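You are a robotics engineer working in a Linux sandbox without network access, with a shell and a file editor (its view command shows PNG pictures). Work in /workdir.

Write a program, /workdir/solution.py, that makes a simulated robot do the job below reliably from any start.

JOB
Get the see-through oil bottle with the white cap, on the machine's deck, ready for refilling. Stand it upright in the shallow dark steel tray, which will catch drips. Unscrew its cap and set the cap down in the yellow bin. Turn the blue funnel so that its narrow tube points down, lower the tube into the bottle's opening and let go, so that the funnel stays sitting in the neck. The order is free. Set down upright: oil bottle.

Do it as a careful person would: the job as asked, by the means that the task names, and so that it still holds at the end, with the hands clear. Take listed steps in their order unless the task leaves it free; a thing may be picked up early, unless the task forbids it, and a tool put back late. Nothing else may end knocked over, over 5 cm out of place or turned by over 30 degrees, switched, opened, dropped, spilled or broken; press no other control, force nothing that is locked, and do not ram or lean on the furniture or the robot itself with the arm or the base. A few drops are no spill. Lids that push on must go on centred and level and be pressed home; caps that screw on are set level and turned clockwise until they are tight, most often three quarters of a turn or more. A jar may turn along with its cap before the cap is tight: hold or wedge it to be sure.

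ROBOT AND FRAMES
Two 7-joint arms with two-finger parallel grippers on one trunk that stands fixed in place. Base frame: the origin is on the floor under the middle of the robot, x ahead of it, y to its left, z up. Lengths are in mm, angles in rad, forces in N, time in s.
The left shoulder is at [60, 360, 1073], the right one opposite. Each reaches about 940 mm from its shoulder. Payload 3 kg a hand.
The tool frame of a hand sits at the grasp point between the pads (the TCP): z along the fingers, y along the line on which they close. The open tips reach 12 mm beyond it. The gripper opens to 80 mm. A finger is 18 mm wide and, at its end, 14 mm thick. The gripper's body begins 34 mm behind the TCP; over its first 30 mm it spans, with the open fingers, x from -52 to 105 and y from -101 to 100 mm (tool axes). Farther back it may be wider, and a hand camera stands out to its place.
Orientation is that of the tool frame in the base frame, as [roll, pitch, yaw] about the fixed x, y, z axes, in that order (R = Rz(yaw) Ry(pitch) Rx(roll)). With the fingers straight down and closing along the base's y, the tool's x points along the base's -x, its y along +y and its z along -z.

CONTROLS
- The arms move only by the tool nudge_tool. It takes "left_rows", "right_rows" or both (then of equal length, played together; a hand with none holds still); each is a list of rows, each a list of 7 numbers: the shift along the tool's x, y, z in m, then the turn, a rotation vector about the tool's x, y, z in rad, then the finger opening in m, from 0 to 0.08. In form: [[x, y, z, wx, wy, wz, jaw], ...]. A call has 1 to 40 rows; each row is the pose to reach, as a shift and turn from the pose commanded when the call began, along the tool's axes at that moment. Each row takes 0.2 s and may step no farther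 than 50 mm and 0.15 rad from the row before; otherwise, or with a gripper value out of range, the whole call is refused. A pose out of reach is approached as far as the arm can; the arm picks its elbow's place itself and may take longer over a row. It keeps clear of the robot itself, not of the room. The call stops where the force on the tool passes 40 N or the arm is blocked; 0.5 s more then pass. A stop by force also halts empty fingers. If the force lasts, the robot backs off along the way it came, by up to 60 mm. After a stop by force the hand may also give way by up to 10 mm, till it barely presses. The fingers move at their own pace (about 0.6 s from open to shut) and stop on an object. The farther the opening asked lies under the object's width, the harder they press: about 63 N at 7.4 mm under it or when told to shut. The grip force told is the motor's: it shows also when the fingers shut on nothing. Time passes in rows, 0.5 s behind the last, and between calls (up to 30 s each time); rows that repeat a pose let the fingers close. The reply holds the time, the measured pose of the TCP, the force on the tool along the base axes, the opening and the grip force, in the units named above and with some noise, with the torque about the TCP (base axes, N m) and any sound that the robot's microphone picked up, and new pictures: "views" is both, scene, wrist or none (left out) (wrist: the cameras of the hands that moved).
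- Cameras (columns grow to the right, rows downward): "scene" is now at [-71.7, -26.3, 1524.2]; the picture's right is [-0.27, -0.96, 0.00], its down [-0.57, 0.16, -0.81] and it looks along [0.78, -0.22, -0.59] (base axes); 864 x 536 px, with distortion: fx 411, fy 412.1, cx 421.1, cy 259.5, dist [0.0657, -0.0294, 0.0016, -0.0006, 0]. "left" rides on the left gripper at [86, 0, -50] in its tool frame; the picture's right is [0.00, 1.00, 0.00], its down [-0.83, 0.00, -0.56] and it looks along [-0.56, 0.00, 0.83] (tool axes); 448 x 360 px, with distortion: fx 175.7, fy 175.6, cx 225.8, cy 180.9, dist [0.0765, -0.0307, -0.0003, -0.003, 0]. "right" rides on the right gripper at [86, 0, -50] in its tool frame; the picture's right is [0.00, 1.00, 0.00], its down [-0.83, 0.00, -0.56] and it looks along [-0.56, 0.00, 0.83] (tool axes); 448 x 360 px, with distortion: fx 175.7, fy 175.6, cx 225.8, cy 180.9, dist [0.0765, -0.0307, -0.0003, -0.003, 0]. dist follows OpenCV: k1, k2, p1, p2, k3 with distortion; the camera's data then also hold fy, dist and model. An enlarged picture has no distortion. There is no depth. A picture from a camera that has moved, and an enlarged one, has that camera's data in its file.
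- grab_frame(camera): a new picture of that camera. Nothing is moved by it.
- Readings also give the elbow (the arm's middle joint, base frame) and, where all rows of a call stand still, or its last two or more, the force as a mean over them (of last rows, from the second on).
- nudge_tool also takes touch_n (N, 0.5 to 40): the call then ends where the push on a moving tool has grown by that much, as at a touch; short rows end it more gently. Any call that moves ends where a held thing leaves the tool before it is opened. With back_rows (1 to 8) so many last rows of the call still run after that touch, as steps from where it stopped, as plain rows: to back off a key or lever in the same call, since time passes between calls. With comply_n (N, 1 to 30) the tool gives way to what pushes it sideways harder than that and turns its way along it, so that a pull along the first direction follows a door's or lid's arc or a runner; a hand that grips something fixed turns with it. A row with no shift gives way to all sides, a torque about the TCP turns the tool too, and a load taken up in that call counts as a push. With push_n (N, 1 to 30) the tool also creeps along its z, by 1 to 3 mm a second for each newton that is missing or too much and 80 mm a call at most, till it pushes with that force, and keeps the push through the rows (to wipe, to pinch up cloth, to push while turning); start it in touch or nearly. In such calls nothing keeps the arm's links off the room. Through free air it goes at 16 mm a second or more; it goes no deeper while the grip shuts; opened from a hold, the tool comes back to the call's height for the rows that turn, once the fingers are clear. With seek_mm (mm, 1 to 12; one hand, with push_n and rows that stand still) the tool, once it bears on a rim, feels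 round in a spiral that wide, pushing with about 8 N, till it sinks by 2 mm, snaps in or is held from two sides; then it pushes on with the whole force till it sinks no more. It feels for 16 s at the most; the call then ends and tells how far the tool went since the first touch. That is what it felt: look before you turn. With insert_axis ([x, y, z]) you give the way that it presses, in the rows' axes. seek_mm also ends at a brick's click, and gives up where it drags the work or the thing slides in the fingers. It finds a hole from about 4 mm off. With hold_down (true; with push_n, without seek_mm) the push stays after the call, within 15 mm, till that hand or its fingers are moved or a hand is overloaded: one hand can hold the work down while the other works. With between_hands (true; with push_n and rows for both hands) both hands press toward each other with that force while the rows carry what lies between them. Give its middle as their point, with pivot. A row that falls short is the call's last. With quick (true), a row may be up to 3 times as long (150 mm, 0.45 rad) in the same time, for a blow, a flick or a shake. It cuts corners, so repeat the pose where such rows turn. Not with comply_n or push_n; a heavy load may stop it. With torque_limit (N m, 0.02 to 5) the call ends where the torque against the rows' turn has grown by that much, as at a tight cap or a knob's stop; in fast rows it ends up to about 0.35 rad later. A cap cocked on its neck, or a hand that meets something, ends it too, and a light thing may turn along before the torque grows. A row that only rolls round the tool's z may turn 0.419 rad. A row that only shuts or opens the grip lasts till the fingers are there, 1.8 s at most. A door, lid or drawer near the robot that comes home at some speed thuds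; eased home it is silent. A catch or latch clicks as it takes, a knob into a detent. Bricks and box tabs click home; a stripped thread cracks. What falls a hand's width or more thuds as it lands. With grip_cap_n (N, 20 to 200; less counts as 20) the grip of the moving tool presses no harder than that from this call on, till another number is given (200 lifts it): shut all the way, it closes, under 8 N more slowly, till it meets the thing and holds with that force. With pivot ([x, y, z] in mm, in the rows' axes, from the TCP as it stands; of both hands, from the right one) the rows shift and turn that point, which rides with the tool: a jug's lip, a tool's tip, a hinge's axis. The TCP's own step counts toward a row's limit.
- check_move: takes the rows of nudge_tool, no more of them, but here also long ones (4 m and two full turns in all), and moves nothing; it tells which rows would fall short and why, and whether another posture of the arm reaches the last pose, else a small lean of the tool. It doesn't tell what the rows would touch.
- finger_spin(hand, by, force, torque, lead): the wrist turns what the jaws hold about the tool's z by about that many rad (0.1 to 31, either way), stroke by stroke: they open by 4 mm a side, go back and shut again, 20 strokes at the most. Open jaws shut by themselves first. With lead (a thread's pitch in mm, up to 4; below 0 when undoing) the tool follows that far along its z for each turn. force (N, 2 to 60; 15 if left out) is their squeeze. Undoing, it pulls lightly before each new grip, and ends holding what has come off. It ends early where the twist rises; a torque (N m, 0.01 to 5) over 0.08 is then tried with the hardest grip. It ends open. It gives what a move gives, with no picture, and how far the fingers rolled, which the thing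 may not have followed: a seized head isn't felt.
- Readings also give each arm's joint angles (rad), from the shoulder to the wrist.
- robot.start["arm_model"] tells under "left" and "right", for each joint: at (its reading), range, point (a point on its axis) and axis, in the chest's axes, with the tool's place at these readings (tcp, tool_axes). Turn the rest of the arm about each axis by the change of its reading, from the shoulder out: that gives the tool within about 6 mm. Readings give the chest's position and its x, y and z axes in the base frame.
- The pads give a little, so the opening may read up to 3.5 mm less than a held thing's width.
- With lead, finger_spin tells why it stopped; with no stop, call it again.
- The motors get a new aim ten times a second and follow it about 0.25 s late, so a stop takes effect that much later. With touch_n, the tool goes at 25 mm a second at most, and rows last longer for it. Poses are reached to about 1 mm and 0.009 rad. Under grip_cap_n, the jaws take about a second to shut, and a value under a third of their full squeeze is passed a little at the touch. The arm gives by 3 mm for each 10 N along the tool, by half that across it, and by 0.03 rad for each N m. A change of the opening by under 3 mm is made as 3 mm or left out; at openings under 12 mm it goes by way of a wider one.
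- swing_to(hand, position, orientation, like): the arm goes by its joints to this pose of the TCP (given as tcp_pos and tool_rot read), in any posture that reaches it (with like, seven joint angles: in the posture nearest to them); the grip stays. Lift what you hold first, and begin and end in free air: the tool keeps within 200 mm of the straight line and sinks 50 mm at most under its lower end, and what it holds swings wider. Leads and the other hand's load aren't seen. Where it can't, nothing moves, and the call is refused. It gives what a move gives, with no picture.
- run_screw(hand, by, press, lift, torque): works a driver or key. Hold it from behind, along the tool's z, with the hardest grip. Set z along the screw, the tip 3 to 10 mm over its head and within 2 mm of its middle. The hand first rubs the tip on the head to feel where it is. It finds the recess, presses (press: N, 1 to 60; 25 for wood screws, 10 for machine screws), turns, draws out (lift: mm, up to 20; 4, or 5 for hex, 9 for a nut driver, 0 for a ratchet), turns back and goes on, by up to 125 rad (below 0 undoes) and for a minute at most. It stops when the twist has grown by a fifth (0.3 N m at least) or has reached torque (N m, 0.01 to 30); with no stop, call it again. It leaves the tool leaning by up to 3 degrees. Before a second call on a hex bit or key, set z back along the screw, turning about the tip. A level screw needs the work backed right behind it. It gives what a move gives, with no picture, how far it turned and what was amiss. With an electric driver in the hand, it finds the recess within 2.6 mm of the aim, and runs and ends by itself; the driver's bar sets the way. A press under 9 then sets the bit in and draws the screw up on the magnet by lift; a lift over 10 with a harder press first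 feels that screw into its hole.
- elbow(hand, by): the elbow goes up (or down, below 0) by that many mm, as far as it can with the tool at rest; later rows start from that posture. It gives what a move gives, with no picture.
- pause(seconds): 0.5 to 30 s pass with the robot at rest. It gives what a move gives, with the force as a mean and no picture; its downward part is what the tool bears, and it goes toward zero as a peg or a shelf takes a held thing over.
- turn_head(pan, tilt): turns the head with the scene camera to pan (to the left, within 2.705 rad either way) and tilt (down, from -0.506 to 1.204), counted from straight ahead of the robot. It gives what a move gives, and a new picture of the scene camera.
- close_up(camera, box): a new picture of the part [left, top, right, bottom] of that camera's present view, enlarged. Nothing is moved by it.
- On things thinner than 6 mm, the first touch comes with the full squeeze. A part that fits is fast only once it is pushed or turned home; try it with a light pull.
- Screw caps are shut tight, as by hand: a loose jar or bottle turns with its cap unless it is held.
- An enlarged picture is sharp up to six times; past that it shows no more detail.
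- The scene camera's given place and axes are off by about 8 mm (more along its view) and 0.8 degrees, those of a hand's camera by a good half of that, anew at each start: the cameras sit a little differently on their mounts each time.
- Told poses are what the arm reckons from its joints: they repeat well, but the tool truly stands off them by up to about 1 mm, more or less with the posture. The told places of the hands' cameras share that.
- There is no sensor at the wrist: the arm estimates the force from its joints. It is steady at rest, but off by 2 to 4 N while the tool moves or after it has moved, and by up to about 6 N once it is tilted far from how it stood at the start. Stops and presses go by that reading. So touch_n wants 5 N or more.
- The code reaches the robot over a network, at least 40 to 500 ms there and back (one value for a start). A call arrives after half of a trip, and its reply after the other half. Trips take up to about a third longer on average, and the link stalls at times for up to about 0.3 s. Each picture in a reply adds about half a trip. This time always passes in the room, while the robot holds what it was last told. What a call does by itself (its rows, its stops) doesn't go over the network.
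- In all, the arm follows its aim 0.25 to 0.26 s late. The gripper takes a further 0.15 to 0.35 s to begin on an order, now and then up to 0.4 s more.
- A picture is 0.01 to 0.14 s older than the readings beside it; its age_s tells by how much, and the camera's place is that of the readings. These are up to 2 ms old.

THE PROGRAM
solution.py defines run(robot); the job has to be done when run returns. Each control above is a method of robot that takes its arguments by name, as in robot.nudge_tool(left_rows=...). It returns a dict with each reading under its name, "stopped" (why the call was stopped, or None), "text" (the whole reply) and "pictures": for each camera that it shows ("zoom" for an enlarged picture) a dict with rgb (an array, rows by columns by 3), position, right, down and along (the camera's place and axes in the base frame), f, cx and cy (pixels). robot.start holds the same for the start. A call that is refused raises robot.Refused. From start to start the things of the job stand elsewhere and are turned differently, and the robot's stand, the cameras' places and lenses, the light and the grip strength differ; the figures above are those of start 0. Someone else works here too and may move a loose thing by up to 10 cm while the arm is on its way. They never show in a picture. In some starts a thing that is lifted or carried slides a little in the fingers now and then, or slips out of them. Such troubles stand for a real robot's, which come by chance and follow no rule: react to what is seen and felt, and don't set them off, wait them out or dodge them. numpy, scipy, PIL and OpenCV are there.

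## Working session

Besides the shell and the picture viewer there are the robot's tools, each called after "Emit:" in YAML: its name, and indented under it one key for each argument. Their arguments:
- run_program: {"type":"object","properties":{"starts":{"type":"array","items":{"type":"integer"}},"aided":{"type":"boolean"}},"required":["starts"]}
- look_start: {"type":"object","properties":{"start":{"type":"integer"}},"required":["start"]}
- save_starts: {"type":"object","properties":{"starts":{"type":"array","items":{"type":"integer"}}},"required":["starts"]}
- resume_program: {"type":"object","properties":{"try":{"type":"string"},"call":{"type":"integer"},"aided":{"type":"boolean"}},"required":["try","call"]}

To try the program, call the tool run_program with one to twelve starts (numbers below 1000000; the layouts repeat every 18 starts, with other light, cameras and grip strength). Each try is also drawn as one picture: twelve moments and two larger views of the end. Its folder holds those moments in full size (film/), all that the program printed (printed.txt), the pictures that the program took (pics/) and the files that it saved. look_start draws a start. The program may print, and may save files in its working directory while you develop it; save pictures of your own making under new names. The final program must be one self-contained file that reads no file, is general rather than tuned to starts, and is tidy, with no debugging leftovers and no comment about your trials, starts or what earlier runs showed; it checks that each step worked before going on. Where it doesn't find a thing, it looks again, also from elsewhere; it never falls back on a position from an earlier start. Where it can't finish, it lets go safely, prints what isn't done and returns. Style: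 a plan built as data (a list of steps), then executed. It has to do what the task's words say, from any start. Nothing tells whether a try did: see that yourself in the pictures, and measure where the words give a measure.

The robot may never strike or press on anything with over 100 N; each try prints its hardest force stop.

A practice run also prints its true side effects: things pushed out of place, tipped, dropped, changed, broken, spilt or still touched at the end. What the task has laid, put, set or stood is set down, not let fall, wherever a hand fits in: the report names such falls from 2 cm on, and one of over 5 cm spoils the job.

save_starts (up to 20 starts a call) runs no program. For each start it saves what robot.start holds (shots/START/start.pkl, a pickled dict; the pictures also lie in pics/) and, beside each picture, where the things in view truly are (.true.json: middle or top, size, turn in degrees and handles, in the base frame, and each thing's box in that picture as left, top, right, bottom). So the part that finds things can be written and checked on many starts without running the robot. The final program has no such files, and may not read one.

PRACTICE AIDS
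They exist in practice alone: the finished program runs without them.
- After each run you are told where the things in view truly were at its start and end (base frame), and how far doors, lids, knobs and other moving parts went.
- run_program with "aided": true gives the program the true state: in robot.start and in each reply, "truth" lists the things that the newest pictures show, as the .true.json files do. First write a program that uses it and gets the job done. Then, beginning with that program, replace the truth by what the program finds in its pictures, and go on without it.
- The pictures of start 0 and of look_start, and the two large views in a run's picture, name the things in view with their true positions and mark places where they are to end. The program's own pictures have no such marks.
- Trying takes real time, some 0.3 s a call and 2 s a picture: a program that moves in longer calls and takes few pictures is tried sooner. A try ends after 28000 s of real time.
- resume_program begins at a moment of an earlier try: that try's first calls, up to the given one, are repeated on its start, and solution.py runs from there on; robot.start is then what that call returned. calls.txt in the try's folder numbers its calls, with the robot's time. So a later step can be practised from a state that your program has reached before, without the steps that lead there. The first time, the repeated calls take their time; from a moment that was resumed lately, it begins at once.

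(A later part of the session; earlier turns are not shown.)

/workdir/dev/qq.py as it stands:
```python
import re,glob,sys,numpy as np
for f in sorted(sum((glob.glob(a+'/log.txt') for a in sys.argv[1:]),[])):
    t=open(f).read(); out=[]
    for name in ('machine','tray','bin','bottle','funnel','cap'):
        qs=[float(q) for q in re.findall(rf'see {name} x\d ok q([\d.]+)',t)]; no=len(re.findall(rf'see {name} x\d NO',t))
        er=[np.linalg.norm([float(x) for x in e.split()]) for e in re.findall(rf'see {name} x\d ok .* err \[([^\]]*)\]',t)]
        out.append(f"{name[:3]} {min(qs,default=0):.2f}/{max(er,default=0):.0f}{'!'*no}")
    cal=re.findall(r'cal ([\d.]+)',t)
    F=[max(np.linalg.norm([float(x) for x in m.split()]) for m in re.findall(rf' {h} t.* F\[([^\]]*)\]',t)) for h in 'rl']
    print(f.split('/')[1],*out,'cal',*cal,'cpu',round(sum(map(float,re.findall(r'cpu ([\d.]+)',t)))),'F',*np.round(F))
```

Emit:
run_program:
  starts: [409,405,421,422,423,424,425,426,427,428,429,430]
  aided: true

```text
start 409: the program ran to its end; ended at 314 s after 134 calls; force stops 0; side effects: none; picture: runs/054_start409/film.png
truly, at the start (base frame, mm): lube oil bottle middle [778.0, -368.0, 959.0], turned -9.0 degrees; purge tray middle [840.0, 150.0, 880.0], turned 0.0 degrees; yellow regrind bin middle [941.0, -451.0, 910.0], turned 79.0 degrees; funnel middle [941.0, -236.0, 922.0], turned 39.0 degrees; oil bottle top [778.0, -368.0, 864.0], turned -9.0 degrees; lube oil bottle cap middle [778.0, -368.0, 1053.0], turned -9.0 degrees
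truly, at the end (base frame, mm): lube oil bottle middle [793.0, 50.0, 963.0], turned 17.0 degrees; purge tray middle [840.0, 150.0, 880.0], turned 0.0 degrees; yellow regrind bin middle [941.0, -451.0, 910.0], turned 79.0 degrees; funnel middle [803.0, 50.0, 1070.0], turned -1.0 degrees; oil bottle top [793.0, 50.0, 868.0], turned 17.0 degrees
truly, parts that move: injection unit slides from 0 (shut) to 240 (open) mm: 0 at the start, 0 to 0 on the way, 0 at the end
Done.

start 405: the program ran to its end; ended at 296 s after 133 calls; force stops 0; side effects: none; picture: runs/054_start405/film.png
truly, at the start (base frame, mm): lube oil bottle middle [692.0, -79.0, 959.0], turned 68.0 degrees; purge tray middle [851.0, 109.0, 880.0], turned -86.0 degrees; yellow regrind bin middle [744.0, -347.0, 910.0], turned -5.0 degrees; funnel middle [877.0, -119.0, 922.0], turned -29.0 degrees; oil bottle top [692.0, -79.0, 864.0], turned 68.0 degrees; lube oil bottle cap middle [692.0, -79.0, 1053.0], turned 68.0 degrees
truly, at the end (base frame, mm): lube oil bottle middle [772.0, 73.0, 963.0], turned 68.0 degrees; purge tray middle [851.0, 109.0, 880.0], turned -86.0 degrees; yellow regrind bin middle [744.0, -347.0, 910.0], turned -5.0 degrees; funnel middle [775.0, 83.0, 1070.0], turned 77.0 degrees; oil bottle top [772.0, 73.0, 868.0], turned 68.0 degrees; work gloves middle [768.0, 448.0, 873.0], turned -85.0 degrees; lube oil bottle cap middle [786.0, -406.0, 872.0], turned -15.0 degrees
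truly, parts that move: injection unit slides from 0 (shut) to 240 (open) mm: 0 at the start, 0 to 0 on the way, 0 at the end
Done.

start 421: the program ran to its end; ended at 306 s after 138 calls; force stops 0; side effects: none; picture: runs/054_start421/film.png
truly, at the start (base frame, mm): lube oil bottle middle [675.0, -261.0, 959.0], turned -45.0 degrees; purge tray middle [772.0, 174.0, 880.0], turned -95.0 degrees; yellow regrind bin middle [832.0, -497.0, 910.0], turned 50.0 degrees; funnel middle [900.0, -158.0, 922.0], turned 94.0 degrees; oil bottle top [675.0, -261.0, 864.0], turned -45.0 degrees; lube oil bottle cap middle [675.0, -261.0, 1053.0], turned -45.0 degrees
truly, at the end (base frame, mm): lube oil bottle middle [733.0, 131.0, 963.0], turned -24.0 degrees; purge tray middle [772.0, 174.0, 880.0], turned -95.0 degrees; yellow regrind bin middle [832.0, -497.0, 910.0], turned 50.0 degrees; funnel middle [739.0, 123.0, 1070.0], turned -52.0 degrees; oil bottle top [733.0, 131.0, 868.0], turned -24.0 degrees; work gloves middle [768.0, 448.0, 873.0], turned -85.0 degrees
truly, parts that move: injection unit slides from 0 (shut) to 240 (open) mm: 0 at the start, 0 to 0 on the way, 0 at the end
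Done.

start 422: the program ran to its end; ended at 281 s after 134 calls; force stops 0; side effects: none; picture: runs/054_start422/film.png
truly, at the start (base frame, mm): lube oil bottle middle [909.0, -129.0, 959.0], turned -6.0 degrees; purge tray middle [790.0, 150.0, 880.0], turned 0.0 degrees; yellow regrind bin middle [805.0, -499.0, 910.0], turned -74.0 degrees; funnel middle [760.0, -70.0, 922.0], turned -90.0 degrees; oil bottle top [909.0, -129.0, 864.0], turned -6.0 degrees; lube oil bottle cap middle [909.0, -129.0, 1053.0], turned -6.0 degrees
truly, at the end (base frame, mm): lube oil bottle middle [748.0, 112.0, 963.0], turned 9.0 degrees; purge tray middle [790.0, 150.0, 880.0], turned 0.0 degrees; yellow regrind bin middle [805.0, -499.0, 910.0], turned -74.0 degrees; funnel middle [738.0, 112.0, 1070.0], turned -179.0 degrees; oil bottle top [748.0, 112.0, 868.0], turned 9.0 degrees; work gloves middle [768.0, 448.0, 873.0], turned -85.0 degrees
truly, parts that move: injection unit slides from 0 (shut) to 240 (open) mm: 0 at the start, 0 to 0 on the way, 0 at the end
Done.

start 423: the program ran to its end; ended at 285 s after 133 calls; force stops 0; side effects: none; picture: runs/054_start423/film.png
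truly, at the start (base frame, mm): lube oil bottle middle [692.0, -79.0, 959.0], turned 68.0 degrees; purge tray middle [851.0, 109.0, 880.0], turned -86.0 degrees; yellow regrind bin middle [744.0, -347.0, 910.0], turned -5.0 degrees; funnel middle [877.0, -119.0, 922.0], turned -29.0 degrees; oil bottle top [692.0, -79.0, 864.0], turned 68.0 degrees; lube oil bottle cap middle [692.0, -79.0, 1053.0], turned 68.0 degrees
truly, at the end (base frame, mm): lube oil bottle middle [771.0, 74.0, 963.0], turned 66.0 degrees; purge tray middle [851.0, 109.0, 880.0], turned -86.0 degrees; yellow regrind bin middle [744.0, -347.0, 910.0], turned -5.0 degrees; funnel middle [775.0, 83.0, 1070.0], turned 65.0 degrees; oil bottle top [771.0, 74.0, 868.0], turned 66.0 degrees; work gloves middle [768.0, 448.0, 873.0], turned -85.0 degrees; lube oil bottle cap middle [814.0, -396.0, 881.0], turned -94.0 degrees
truly, parts that move: injection unit slides from 0 (shut) to 240 (open) mm: 0 at the start, 0 to 0 on the way, 0 at the end
Done.

start 424: the program ran to its end; ended at 314 s after 140 calls; force stops 0; side effects: none; picture: runs/054_start424/film.png
truly, at the start (base frame, mm): lube oil bottle middle [900.0, -132.0, 959.0], turned 120.0 degrees; purge tray middle [760.0, 165.0, 880.0], turned -81.0 degrees; yellow regrind bin middle [742.0, -408.0, 910.0], turned 124.0 degrees; funnel middle [760.0, -70.0, 922.0], turned -90.0 degrees; oil bottle top [900.0, -132.0, 864.0], turned 120.0 degrees; lube oil bottle cap middle [900.0, -132.0, 1053.0], turned 120.0 degrees
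truly, at the end (base frame, mm): lube oil bottle middle [725.0, 143.0, 963.0], turned 142.0 degrees; purge tray middle [760.0, 165.0, 880.0], turned -81.0 degrees; yellow regrind bin middle [742.0, -408.0, 910.0], turned 124.0 degrees; funnel middle [715.0, 142.0, 1071.0], turned -178.0 degrees; oil bottle top [725.0, 143.0, 868.0], turned 142.0 degrees; work gloves middle [768.0, 448.0, 873.0], turned -85.0 degrees; lube oil bottle cap middle [756.0, -485.0, 872.0], turned 80.0 degrees
truly, parts that move: injection unit slides from 0 (shut) to 240 (open) mm: 0 at the start, 0 to 0 on the way, 0 at the end
Done.

start 425: the program ran to its end; ended at 319 s after 139 calls; force stops 0; side effects: none; picture: runs/054_start425/film.png
truly, at the start (base frame, mm): lube oil bottle middle [743.0, -326.0, 959.0], turned -16.0 degrees; purge tray middle [790.0, 200.0, 880.0], turned 0.0 degrees; yellow regrind bin middle [760.0, -529.0, 910.0], turned 32.0 degrees; funnel middle [766.0, -135.0, 922.0], turned 118.0 degrees; oil bottle top [743.0, -326.0, 864.0], turned -16.0 degrees; lube oil bottle cap middle [743.0, -326.0, 1053.0], turned -16.0 degrees
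truly, at the end (base frame, mm): lube oil bottle middle [741.0, 122.0, 963.0], turned 19.0 degrees; purge tray middle [790.0, 200.0, 880.0], turned 0.0 degrees; yellow regrind bin middle [760.0, -529.0, 910.0], turned 32.0 degrees; funnel middle [745.0, 112.0, 1069.0], turned -70.0 degrees; oil bottle top [741.0, 122.0, 868.0], turned 19.0 degrees; lube oil bottle cap middle [712.0, -542.0, 872.0], turned -132.0 degrees; work gloves middle [768.0, 498.0, 873.0], turned -85.0 degrees
Done.

start 426: the program ran to its end; ended at 302 s after 146 calls; force stops 0; side effects: none; picture: runs/054_start426/film.png
truly, at the start (base frame, mm): lube oil bottle middle [948.0, -171.0, 959.0], turned 87.0 degrees; purge tray middle [891.0, 176.0, 880.0], turned -87.0 degrees; yellow regrind bin middle [828.0, -356.0, 910.0], turned 97.0 degrees; funnel middle [810.0, -20.0, 922.0], turned -90.0 degrees; oil bottle top [948.0, -171.0, 864.0], turned 87.0 degrees; lube oil bottle cap middle [948.0, -171.0, 1053.0], turned 87.0 degrees
truly, at the end (base frame, mm): lube oil bottle middle [792.0, 118.0, 963.0], turned 112.0 degrees; purge tray middle [891.0, 176.0, 880.0], turned -87.0 degrees; yellow regrind bin middle [828.0, -356.0, 910.0], turned 97.0 degrees; funnel middle [784.0, 124.0, 1070.0], turned 142.0 degrees; oil bottle top [792.0, 118.0, 868.0], turned 112.0 degrees
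truly, parts that move: injection unit slides from 0 (shut) to 240 (open) mm: 0 at the start, 0 to 0 on the way, 0 at the end
Done.

start 427: the program ran to its end; ended at 313 s after 138 calls; force stops 0; side effects: none; picture: runs/054_start427/film.png
truly, at the start (base frame, mm): lube oil bottle middle [778.0, -368.0, 959.0], turned -9.0 degrees; purge tray middle [840.0, 150.0, 880.0], turned 0.0 degrees; yellow regrind bin middle [941.0, -451.0, 910.0], turned 79.0 degrees; funnel middle [941.0, -236.0, 922.0], turned 39.0 degrees; oil bottle top [778.0, -368.0, 864.0], turned -9.0 degrees; lube oil bottle cap middle [778.0, -368.0, 1053.0], turned -9.0 degrees
truly, at the end (base frame, mm): lube oil bottle middle [790.0, 54.0, 963.0], turned 22.0 degrees; purge tray middle [840.0, 150.0, 880.0], turned 0.0 degrees; yellow regrind bin middle [941.0, -451.0, 910.0], turned 79.0 degrees; funnel middle [800.0, 53.0, 1070.0], turned -6.0 degrees; oil bottle top [790.0, 54.0, 868.0], turned 22.0 degrees
truly, parts that move: injection unit slides from 0 (shut) to 240 (open) mm: 0 at the start, 0 to 0 on the way, 0 at the end
While trying to seat the funnel in the neck: the funnel is not to be seen.
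Done.

start 428: the program ran to its end; ended at 316 s after 138 calls; force stops 0; side effects: none; picture: runs/054_start428/film.png
truly, at the start (base frame, mm): lube oil bottle middle [810.0, -251.0, 959.0], turned 126.0 degrees; purge tray middle [890.0, 100.0, 880.0], turned 0.0 degrees; yellow regrind bin middle [919.0, -591.0, 910.0], turned -45.0 degrees; funnel middle [860.0, -120.0, 922.0], turned -90.0 degrees; oil bottle top [810.0, -251.0, 864.0], turned 126.0 degrees; lube oil bottle cap middle [810.0, -251.0, 1053.0], turned 126.0 degrees
truly, at the end (base frame, mm): lube oil bottle middle [840.0, 34.0, 963.0], turned 140.0 degrees; purge tray middle [890.0, 100.0, 880.0], turned 0.0 degrees; yellow regrind bin middle [919.0, -591.0, 910.0], turned -45.0 degrees; funnel middle [830.0, 36.0, 1070.0], turned 172.0 degrees; oil bottle top [840.0, 34.0, 868.0], turned 140.0 degrees
Done.

start 429: the program ran to its end; ended at 340 s after 149 calls; force stops 0; side effects: none; picture: runs/054_start429/film.png
truly, at the start (base frame, mm): lube oil bottle middle [888.0, -201.0, 959.0], turned -73.0 degrees; purge tray middle [840.0, 150.0, 880.0], turned 0.0 degrees; yellow regrind bin middle [916.0, -460.0, 910.0], turned 8.0 degrees; funnel middle [746.0, -148.0, 922.0], turned 89.0 degrees; oil bottle top [888.0, -201.0, 864.0], turned -73.0 degrees; lube oil bottle cap middle [888.0, -201.0, 1053.0], turned -73.0 degrees
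truly, at the end (base frame, mm): lube oil bottle middle [789.0, 56.0, 963.0], turned -56.0 degrees; purge tray middle [840.0, 150.0, 880.0], turned 0.0 degrees; yellow regrind bin middle [916.0, -460.0, 910.0], turned 8.0 degrees; funnel middle [797.0, 49.0, 1070.0], turned -41.0 degrees; oil bottle top [789.0, 56.0, 868.0], turned -56.0 degrees
truly, parts that move: injection unit slides from 0 (shut) to 240 (open) mm: 0 at the start, 0 to 0 on the way, 0 at the end
Done.

start 430: the program ran to its end; ended at 280 s after 133 calls; force stops 0; side effects: none; picture: runs/054_start430/film.png
truly, at the start (base frame, mm): lube oil bottle middle [925.0, -218.0, 959.0], turned 97.0 degrees; purge tray middle [808.0, 179.0, 880.0], turned -86.0 degrees; yellow regrind bin middle [837.0, -448.0, 910.0], turned 54.0 degrees; funnel middle [778.0, -155.0, 922.0], turned 89.0 degrees; oil bottle top [925.0, -218.0, 864.0], turned 97.0 degrees
truly, at the end (base frame, mm): lube oil bottle middle [729.0, 142.0, 963.0], turned 131.0 degrees; purge tray middle [808.0, 179.0, 880.0], turned -86.0 degrees; yellow regrind bin middle [837.0, -448.0, 910.0], turned 54.0 degrees; funnel middle [735.0, 134.0, 1070.0], turned -49.0 degrees; oil bottle top [729.0, 142.0, 868.0], turned 131.0 degrees; work gloves middle [768.0, 498.0, 873.0], turned -85.0 degrees
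truly, parts that move: injection unit slides from 0 (shut) to 240 (open) mm: 0 at the start, 0 to 0 on the way, 0 at the end
Done.
```

```bash
cd /workdir && python3 dev/qq.py 'runs/054*' | cut -c1-220; for r in 054_start427 054_start409; do n=$(grep -n "== seat" runs/$r/log.txt | head -1 | cut -d: -f1); sed -n "$((n-16)),$((n+10))p" runs/$r/log.txt | grep -v " n4 " | cut -c1-170; done; grep -h "leant" runs/054*/log.txt | head
```

```text
054_start405 mac 0.99/0 tra 0.80/6 bin 0.94/2 bot 0.78/2 fun 0.80/3 cap 0.88/1 cal 0.93 0.96 cpu 79 F 13.0 4.0
054_start409 mac 0.72/0 tra 0.96/4 bin 0.84/4 bot 0.87/3 fun 0.80/4 cap 0.88/1 cal 0.9 0.98 cpu 63 F 12.0 5.0
054_start421 mac 0.98/0 tra 0.92/3 bin 1.00/2 bot 0.79/2 fun 0.81/3 cap 0.75/3! cal 0.98 0.97 cpu 74 F 11.0 3.0
054_start422 mac 0.97/0 tra 0.93/8 bin 0.99/1 bot 0.84/3 fun 0.74/4 cap 0.88/1 cal 0.91 0.97 cpu 74 F 12.0 6.0
054_start423 mac 0.98/0 tra 0.80/5 bin 0.84/4 bot 0.86/3 fun 0.79/4 cap 0.88/2! cal 0.97 0.95 cpu 80 F 11.0 7.0
054_start424 mac 0.99/0 tra 0.94/2 bin 0.97/1 bot 0.82/2 fun 0.74/2 cap 0.88/1 cal 0.94 0.94 cpu 77 F 11.0 4.0
054_start425 mac 0.91/0 tra 0.94/2 bin 0.89/3 bot 0.88/2 fun 0.82/2 cap 0.88/0 cal 0.92 0.97 cpu 78 F 12.0 3.0
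054_start426 mac 0.74/0!!! tra 0.81/2 bin 0.97/1 bot 0.83/3 fun 0.78/22 cap 0.88/1 cal 0.96 0.96 cpu 77 F 13.0 5.0
054_start427 mac 0.73/0 tra 0.94/3 bin 0.85/4 bot 0.87/2 fun 0.80/5! cap 0.73/0 cal 0.95 0.95 cpu 65 F 11.0 5.0
054_start428 mac 0.67/0 tra 0.95/3 bin 0.98/4 bot 0.84/2 fun 0.77/3 cap 0.88/1 cal 0.91 0.93 cpu 67 F 11.0 6.0
054_start429 mac 0.72/0 tra 0.95/4 bin 0.73/72 bot 0.83/5 fun 0.81/4 cap 0.79/3 cal 0.93 0.97 cpu 90 F 11.0 6.0
054_start430 mac 0.93/0 tra 0.86/3 bin 0.98/2 bot 0.83/3 fun 0.79/2 cap 0.88/1 cal 0.93 0.98 cpu 77 F 10.0 4.0
      * funnel [941.0, -236.0, 978.0] 40.0 0
99 r t239.6 n23 [735.0 -195.7 1100.1] F[2.0 0.7 -0.6] w16.3/68.5 q[-0.77 0.39 0.99 1.96 1.6 0.6 0.83]
      * funnel [760.0, -165.0, 1111.0] 4.0 120
   100 see funnel x1 ok q0.89/0.00 n1 [ 779.3 -117.7 1149.5] tilt 119.0 yaw -14 err [ 0.5 -1.1  3.8] dtilt -1.0
101 l t244.4 n17 [719.6 -45.5 1206.5] F[-2.6 -3.8 -1.4] w35.9/0.2 q[0.45 0.41 -0.03 1.42 1.06 0.93 1.57]
   103 see funnel x2 ok q0.89/0.00 n1 [ 779.3 -118.2 1149.6] tilt 119.9 yaw -14 err [ 1.1 -1.3  3. ] dtilt -0.1
105 l t250.0 n9 [730.7 -107.7 1156.7] F[0.3 -3.4 -0.4] w35.9/0.1 q[0.5 0.57 0.01 1.3 1.07 0.82 1.57]
   107 see funnel x2 ok q0.84/0.00 n1 [ 779.5 -118.4 1149.2] tilt 120.1 yaw -13 err [ 1.1 -1.3  2.4] dtilt 0.1
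      * funnel [760.0, -164.0, 1109.0] 5.0 117
      * funnel [763.0, -163.0, 1109.0] 7.0 117
111 r t257.7 n3 [696.6 -252.2 1117.4] F[2.8 3.3 -1.5] w44.2/0.1 q[-0.95 0.17 0.99 2.1 1.62 0.83 0.87]
cpu 2.2
== seat the funnel in the neck
   112 see funnel x1 NO q0.51/0.00 n5 [ 782.4 -119.7 1153.7] tilt 122.6 yaw -5 err [ 1.8 -3.3  5.5] dtilt 5.6
TROUBLE the funnel is not to be seen
114 r t264.9 n21 [559.3 -399.7 1248.7] F[1.2 1.4 -1.1] w58.3/0.1 q[-1.06 -0.46 0.78 1.97 0.38 1.34 -0.36]
115 l t269.6 n15 [756.3 398.9 1230.7] F[-0.6 -2.8 -3.0] w3.8/68.0 q[-0.13 0.48 -0.26 1.21 1.11 1.67 1.27]
      * funnel [789.0, 344.0, 1184.0] 7.0 117
cpu 0.4
== seat the funnel in the neck
   116 see funnel x1 ok q0.85/0.00 n1 [ 808.2  391.8 1219.9] tilt 117.2 yaw -13 err [ 2.1 -2.5  3. ] dtilt 0.2
117 l t272.9 n11 [751.1 90.2 1209.8] F[-0.8 -2.4 -0.9] w3.8/67.6 q[0.43 0.29 -0.11 1.52 0.39 0.82 0.84]
98 r t245.6 n5 [933.0 -240.7 1016.2] F[1.5 -1.3 -1.4] w16.2/68.3 q[0.13 0.88 0.02 1.19 0.14 0.29 -0.19]
      * funnel [941.0, -236.0, 977.0] 40.0 0
99 r t251.4 n24 [735.5 -196.9 1099.8] F[5.1 2.4 -2.4] w16.2/67.6 q[-0.69 0.37 0.87 1.93 1.5 0.71 1.0]
      * funnel [758.0, -167.0, 1110.0] 14.0 119
   100 see funnel x1 ok q0.87/0.00 n1 [ 779.1 -119.4 1150.1] tilt 121.8 yaw 16 err [ 0.8  3.4 -0.4] dtilt 1.8
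101 l t256.7 n17 [717.7 -51.2 1214.0] F[2.2 -2.4 -1.2] w36.0/0.0 q[0.49 0.41 -0.06 1.4 0.98 0.92 1.67]
   103 see funnel x2 ok q0.86/0.00 n1 [ 778.7 -119.4 1149.7] tilt 119.2 yaw 14 err [-0.3  1.7  0.5] dtilt -0.8
105 l t262.7 n8 [730.5 -109.9 1157.8] F[2.5 -2.9 -1.1] w36.0/0.1 q[0.55 0.57 -0.05 1.29 1.08 0.84 1.62]
   107 see funnel x2 ok q0.80/0.00 n1 [ 779.2 -119.9 1149.3] tilt 119.9 yaw 15 err [ 0.1  1.8 -0.6] dtilt -0.1
      * funnel [765.0, -164.0, 1112.0] 16.0 120
111 r t271.1 n3 [701.1 -255.2 1118.1] F[4.3 3.1 -0.5] w44.5/0.0 q[-0.83 0.2 0.84 2.06 1.52 0.92 1.01]
cpu 2.4
== seat the funnel in the neck
   112 see funnel x1 ok q0.83/0.00 n3 [ 782.6 -116.1 1150.4] tilt 120.7 yaw 22 err [-0.7  1.3 -1.3] dtilt -0.3
113 l t274.6 n11 [755.9 88.0 1209.6] F[1.6 -0.8 -2.1] w3.2/68.0 q[0.52 0.35 -0.24 1.41 0.39 0.95 0.94]
      * funnel [802.0, 50.0, 1157.0] -1.0 180
114 r t276.5 n5 [709.6 -96.5 1112.7] F[4.4 3.0 0.0] w44.5/0.1 q[-0.65 0.45 0.97 1.98 2.0 0.84 0.53]
   116 see bottle x2 ok q0.91/0.34 n11 [792.9  50.8 864.1] tilt 0.1 yaw 26 err [-0.1  0.7  0.1] dtilt 0.1
   116 see funnel x2 ok q0.82/0.00 n1 [ 792.6   51.4 1219.8] tilt 179.6 yaw 5 err [0.1 2.2 0.3] dtilt -0.4
117 l t279.3 n1 [756.5 87.9 1193.9] F[1.3 -0.9 -0.5] w3.2/68.1 q[0.53 0.35 -0.24 1.46 0.39 0.9 0.92]
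      * funnel [803.0, 50.0, 1142.0] -1.0 180
   119 see bottle x2 ok q0.87/0.31 n11 [792.9  50.8 864.1] tilt 0.1 yaw 26 err [-0.1  0.7  0.1] dtilt 0.1
   119 see funnel x2 ok q0.84/0.00 n1 [ 792.5   51.7 1205.1] tilt 179.9 yaw 6 err [-0.5  2.7  0.6] dtilt -0.1
```

```bash
cd /workdir && cat mk.sh && ./mk.sh final && wc -l solution.py && awk 'length>120' solution.py | wc -l && grep -n -i -E "note|truth|debug|open\(|pickle|imwrite" solution.py | head -20; ls runs | tail -15
```

```text
#!/bin/bash
cd /workdir
cat src/a_head.py src/b_geo.py src/c_arm.py src/d1_engine.py src/d2_sight.py src/e_job.py > solution.py
if [ "$1" = dev ]; then cat src/z_log.py >> solution.py; else sed -i '/^ *note(/d' solution.py; fi
python3 -B -c "import solution" && wc -l solution.py
1465 solution.py
1465 solution.py
0
319:        """Note that a thing now goes with the hand."""
053_start418
053_start419
053_start420
054_start405
054_start409
054_start421
054_start422
054_start423
054_start424
054_start425
054_start426
054_start427
054_start428
054_start429
054_start430
```

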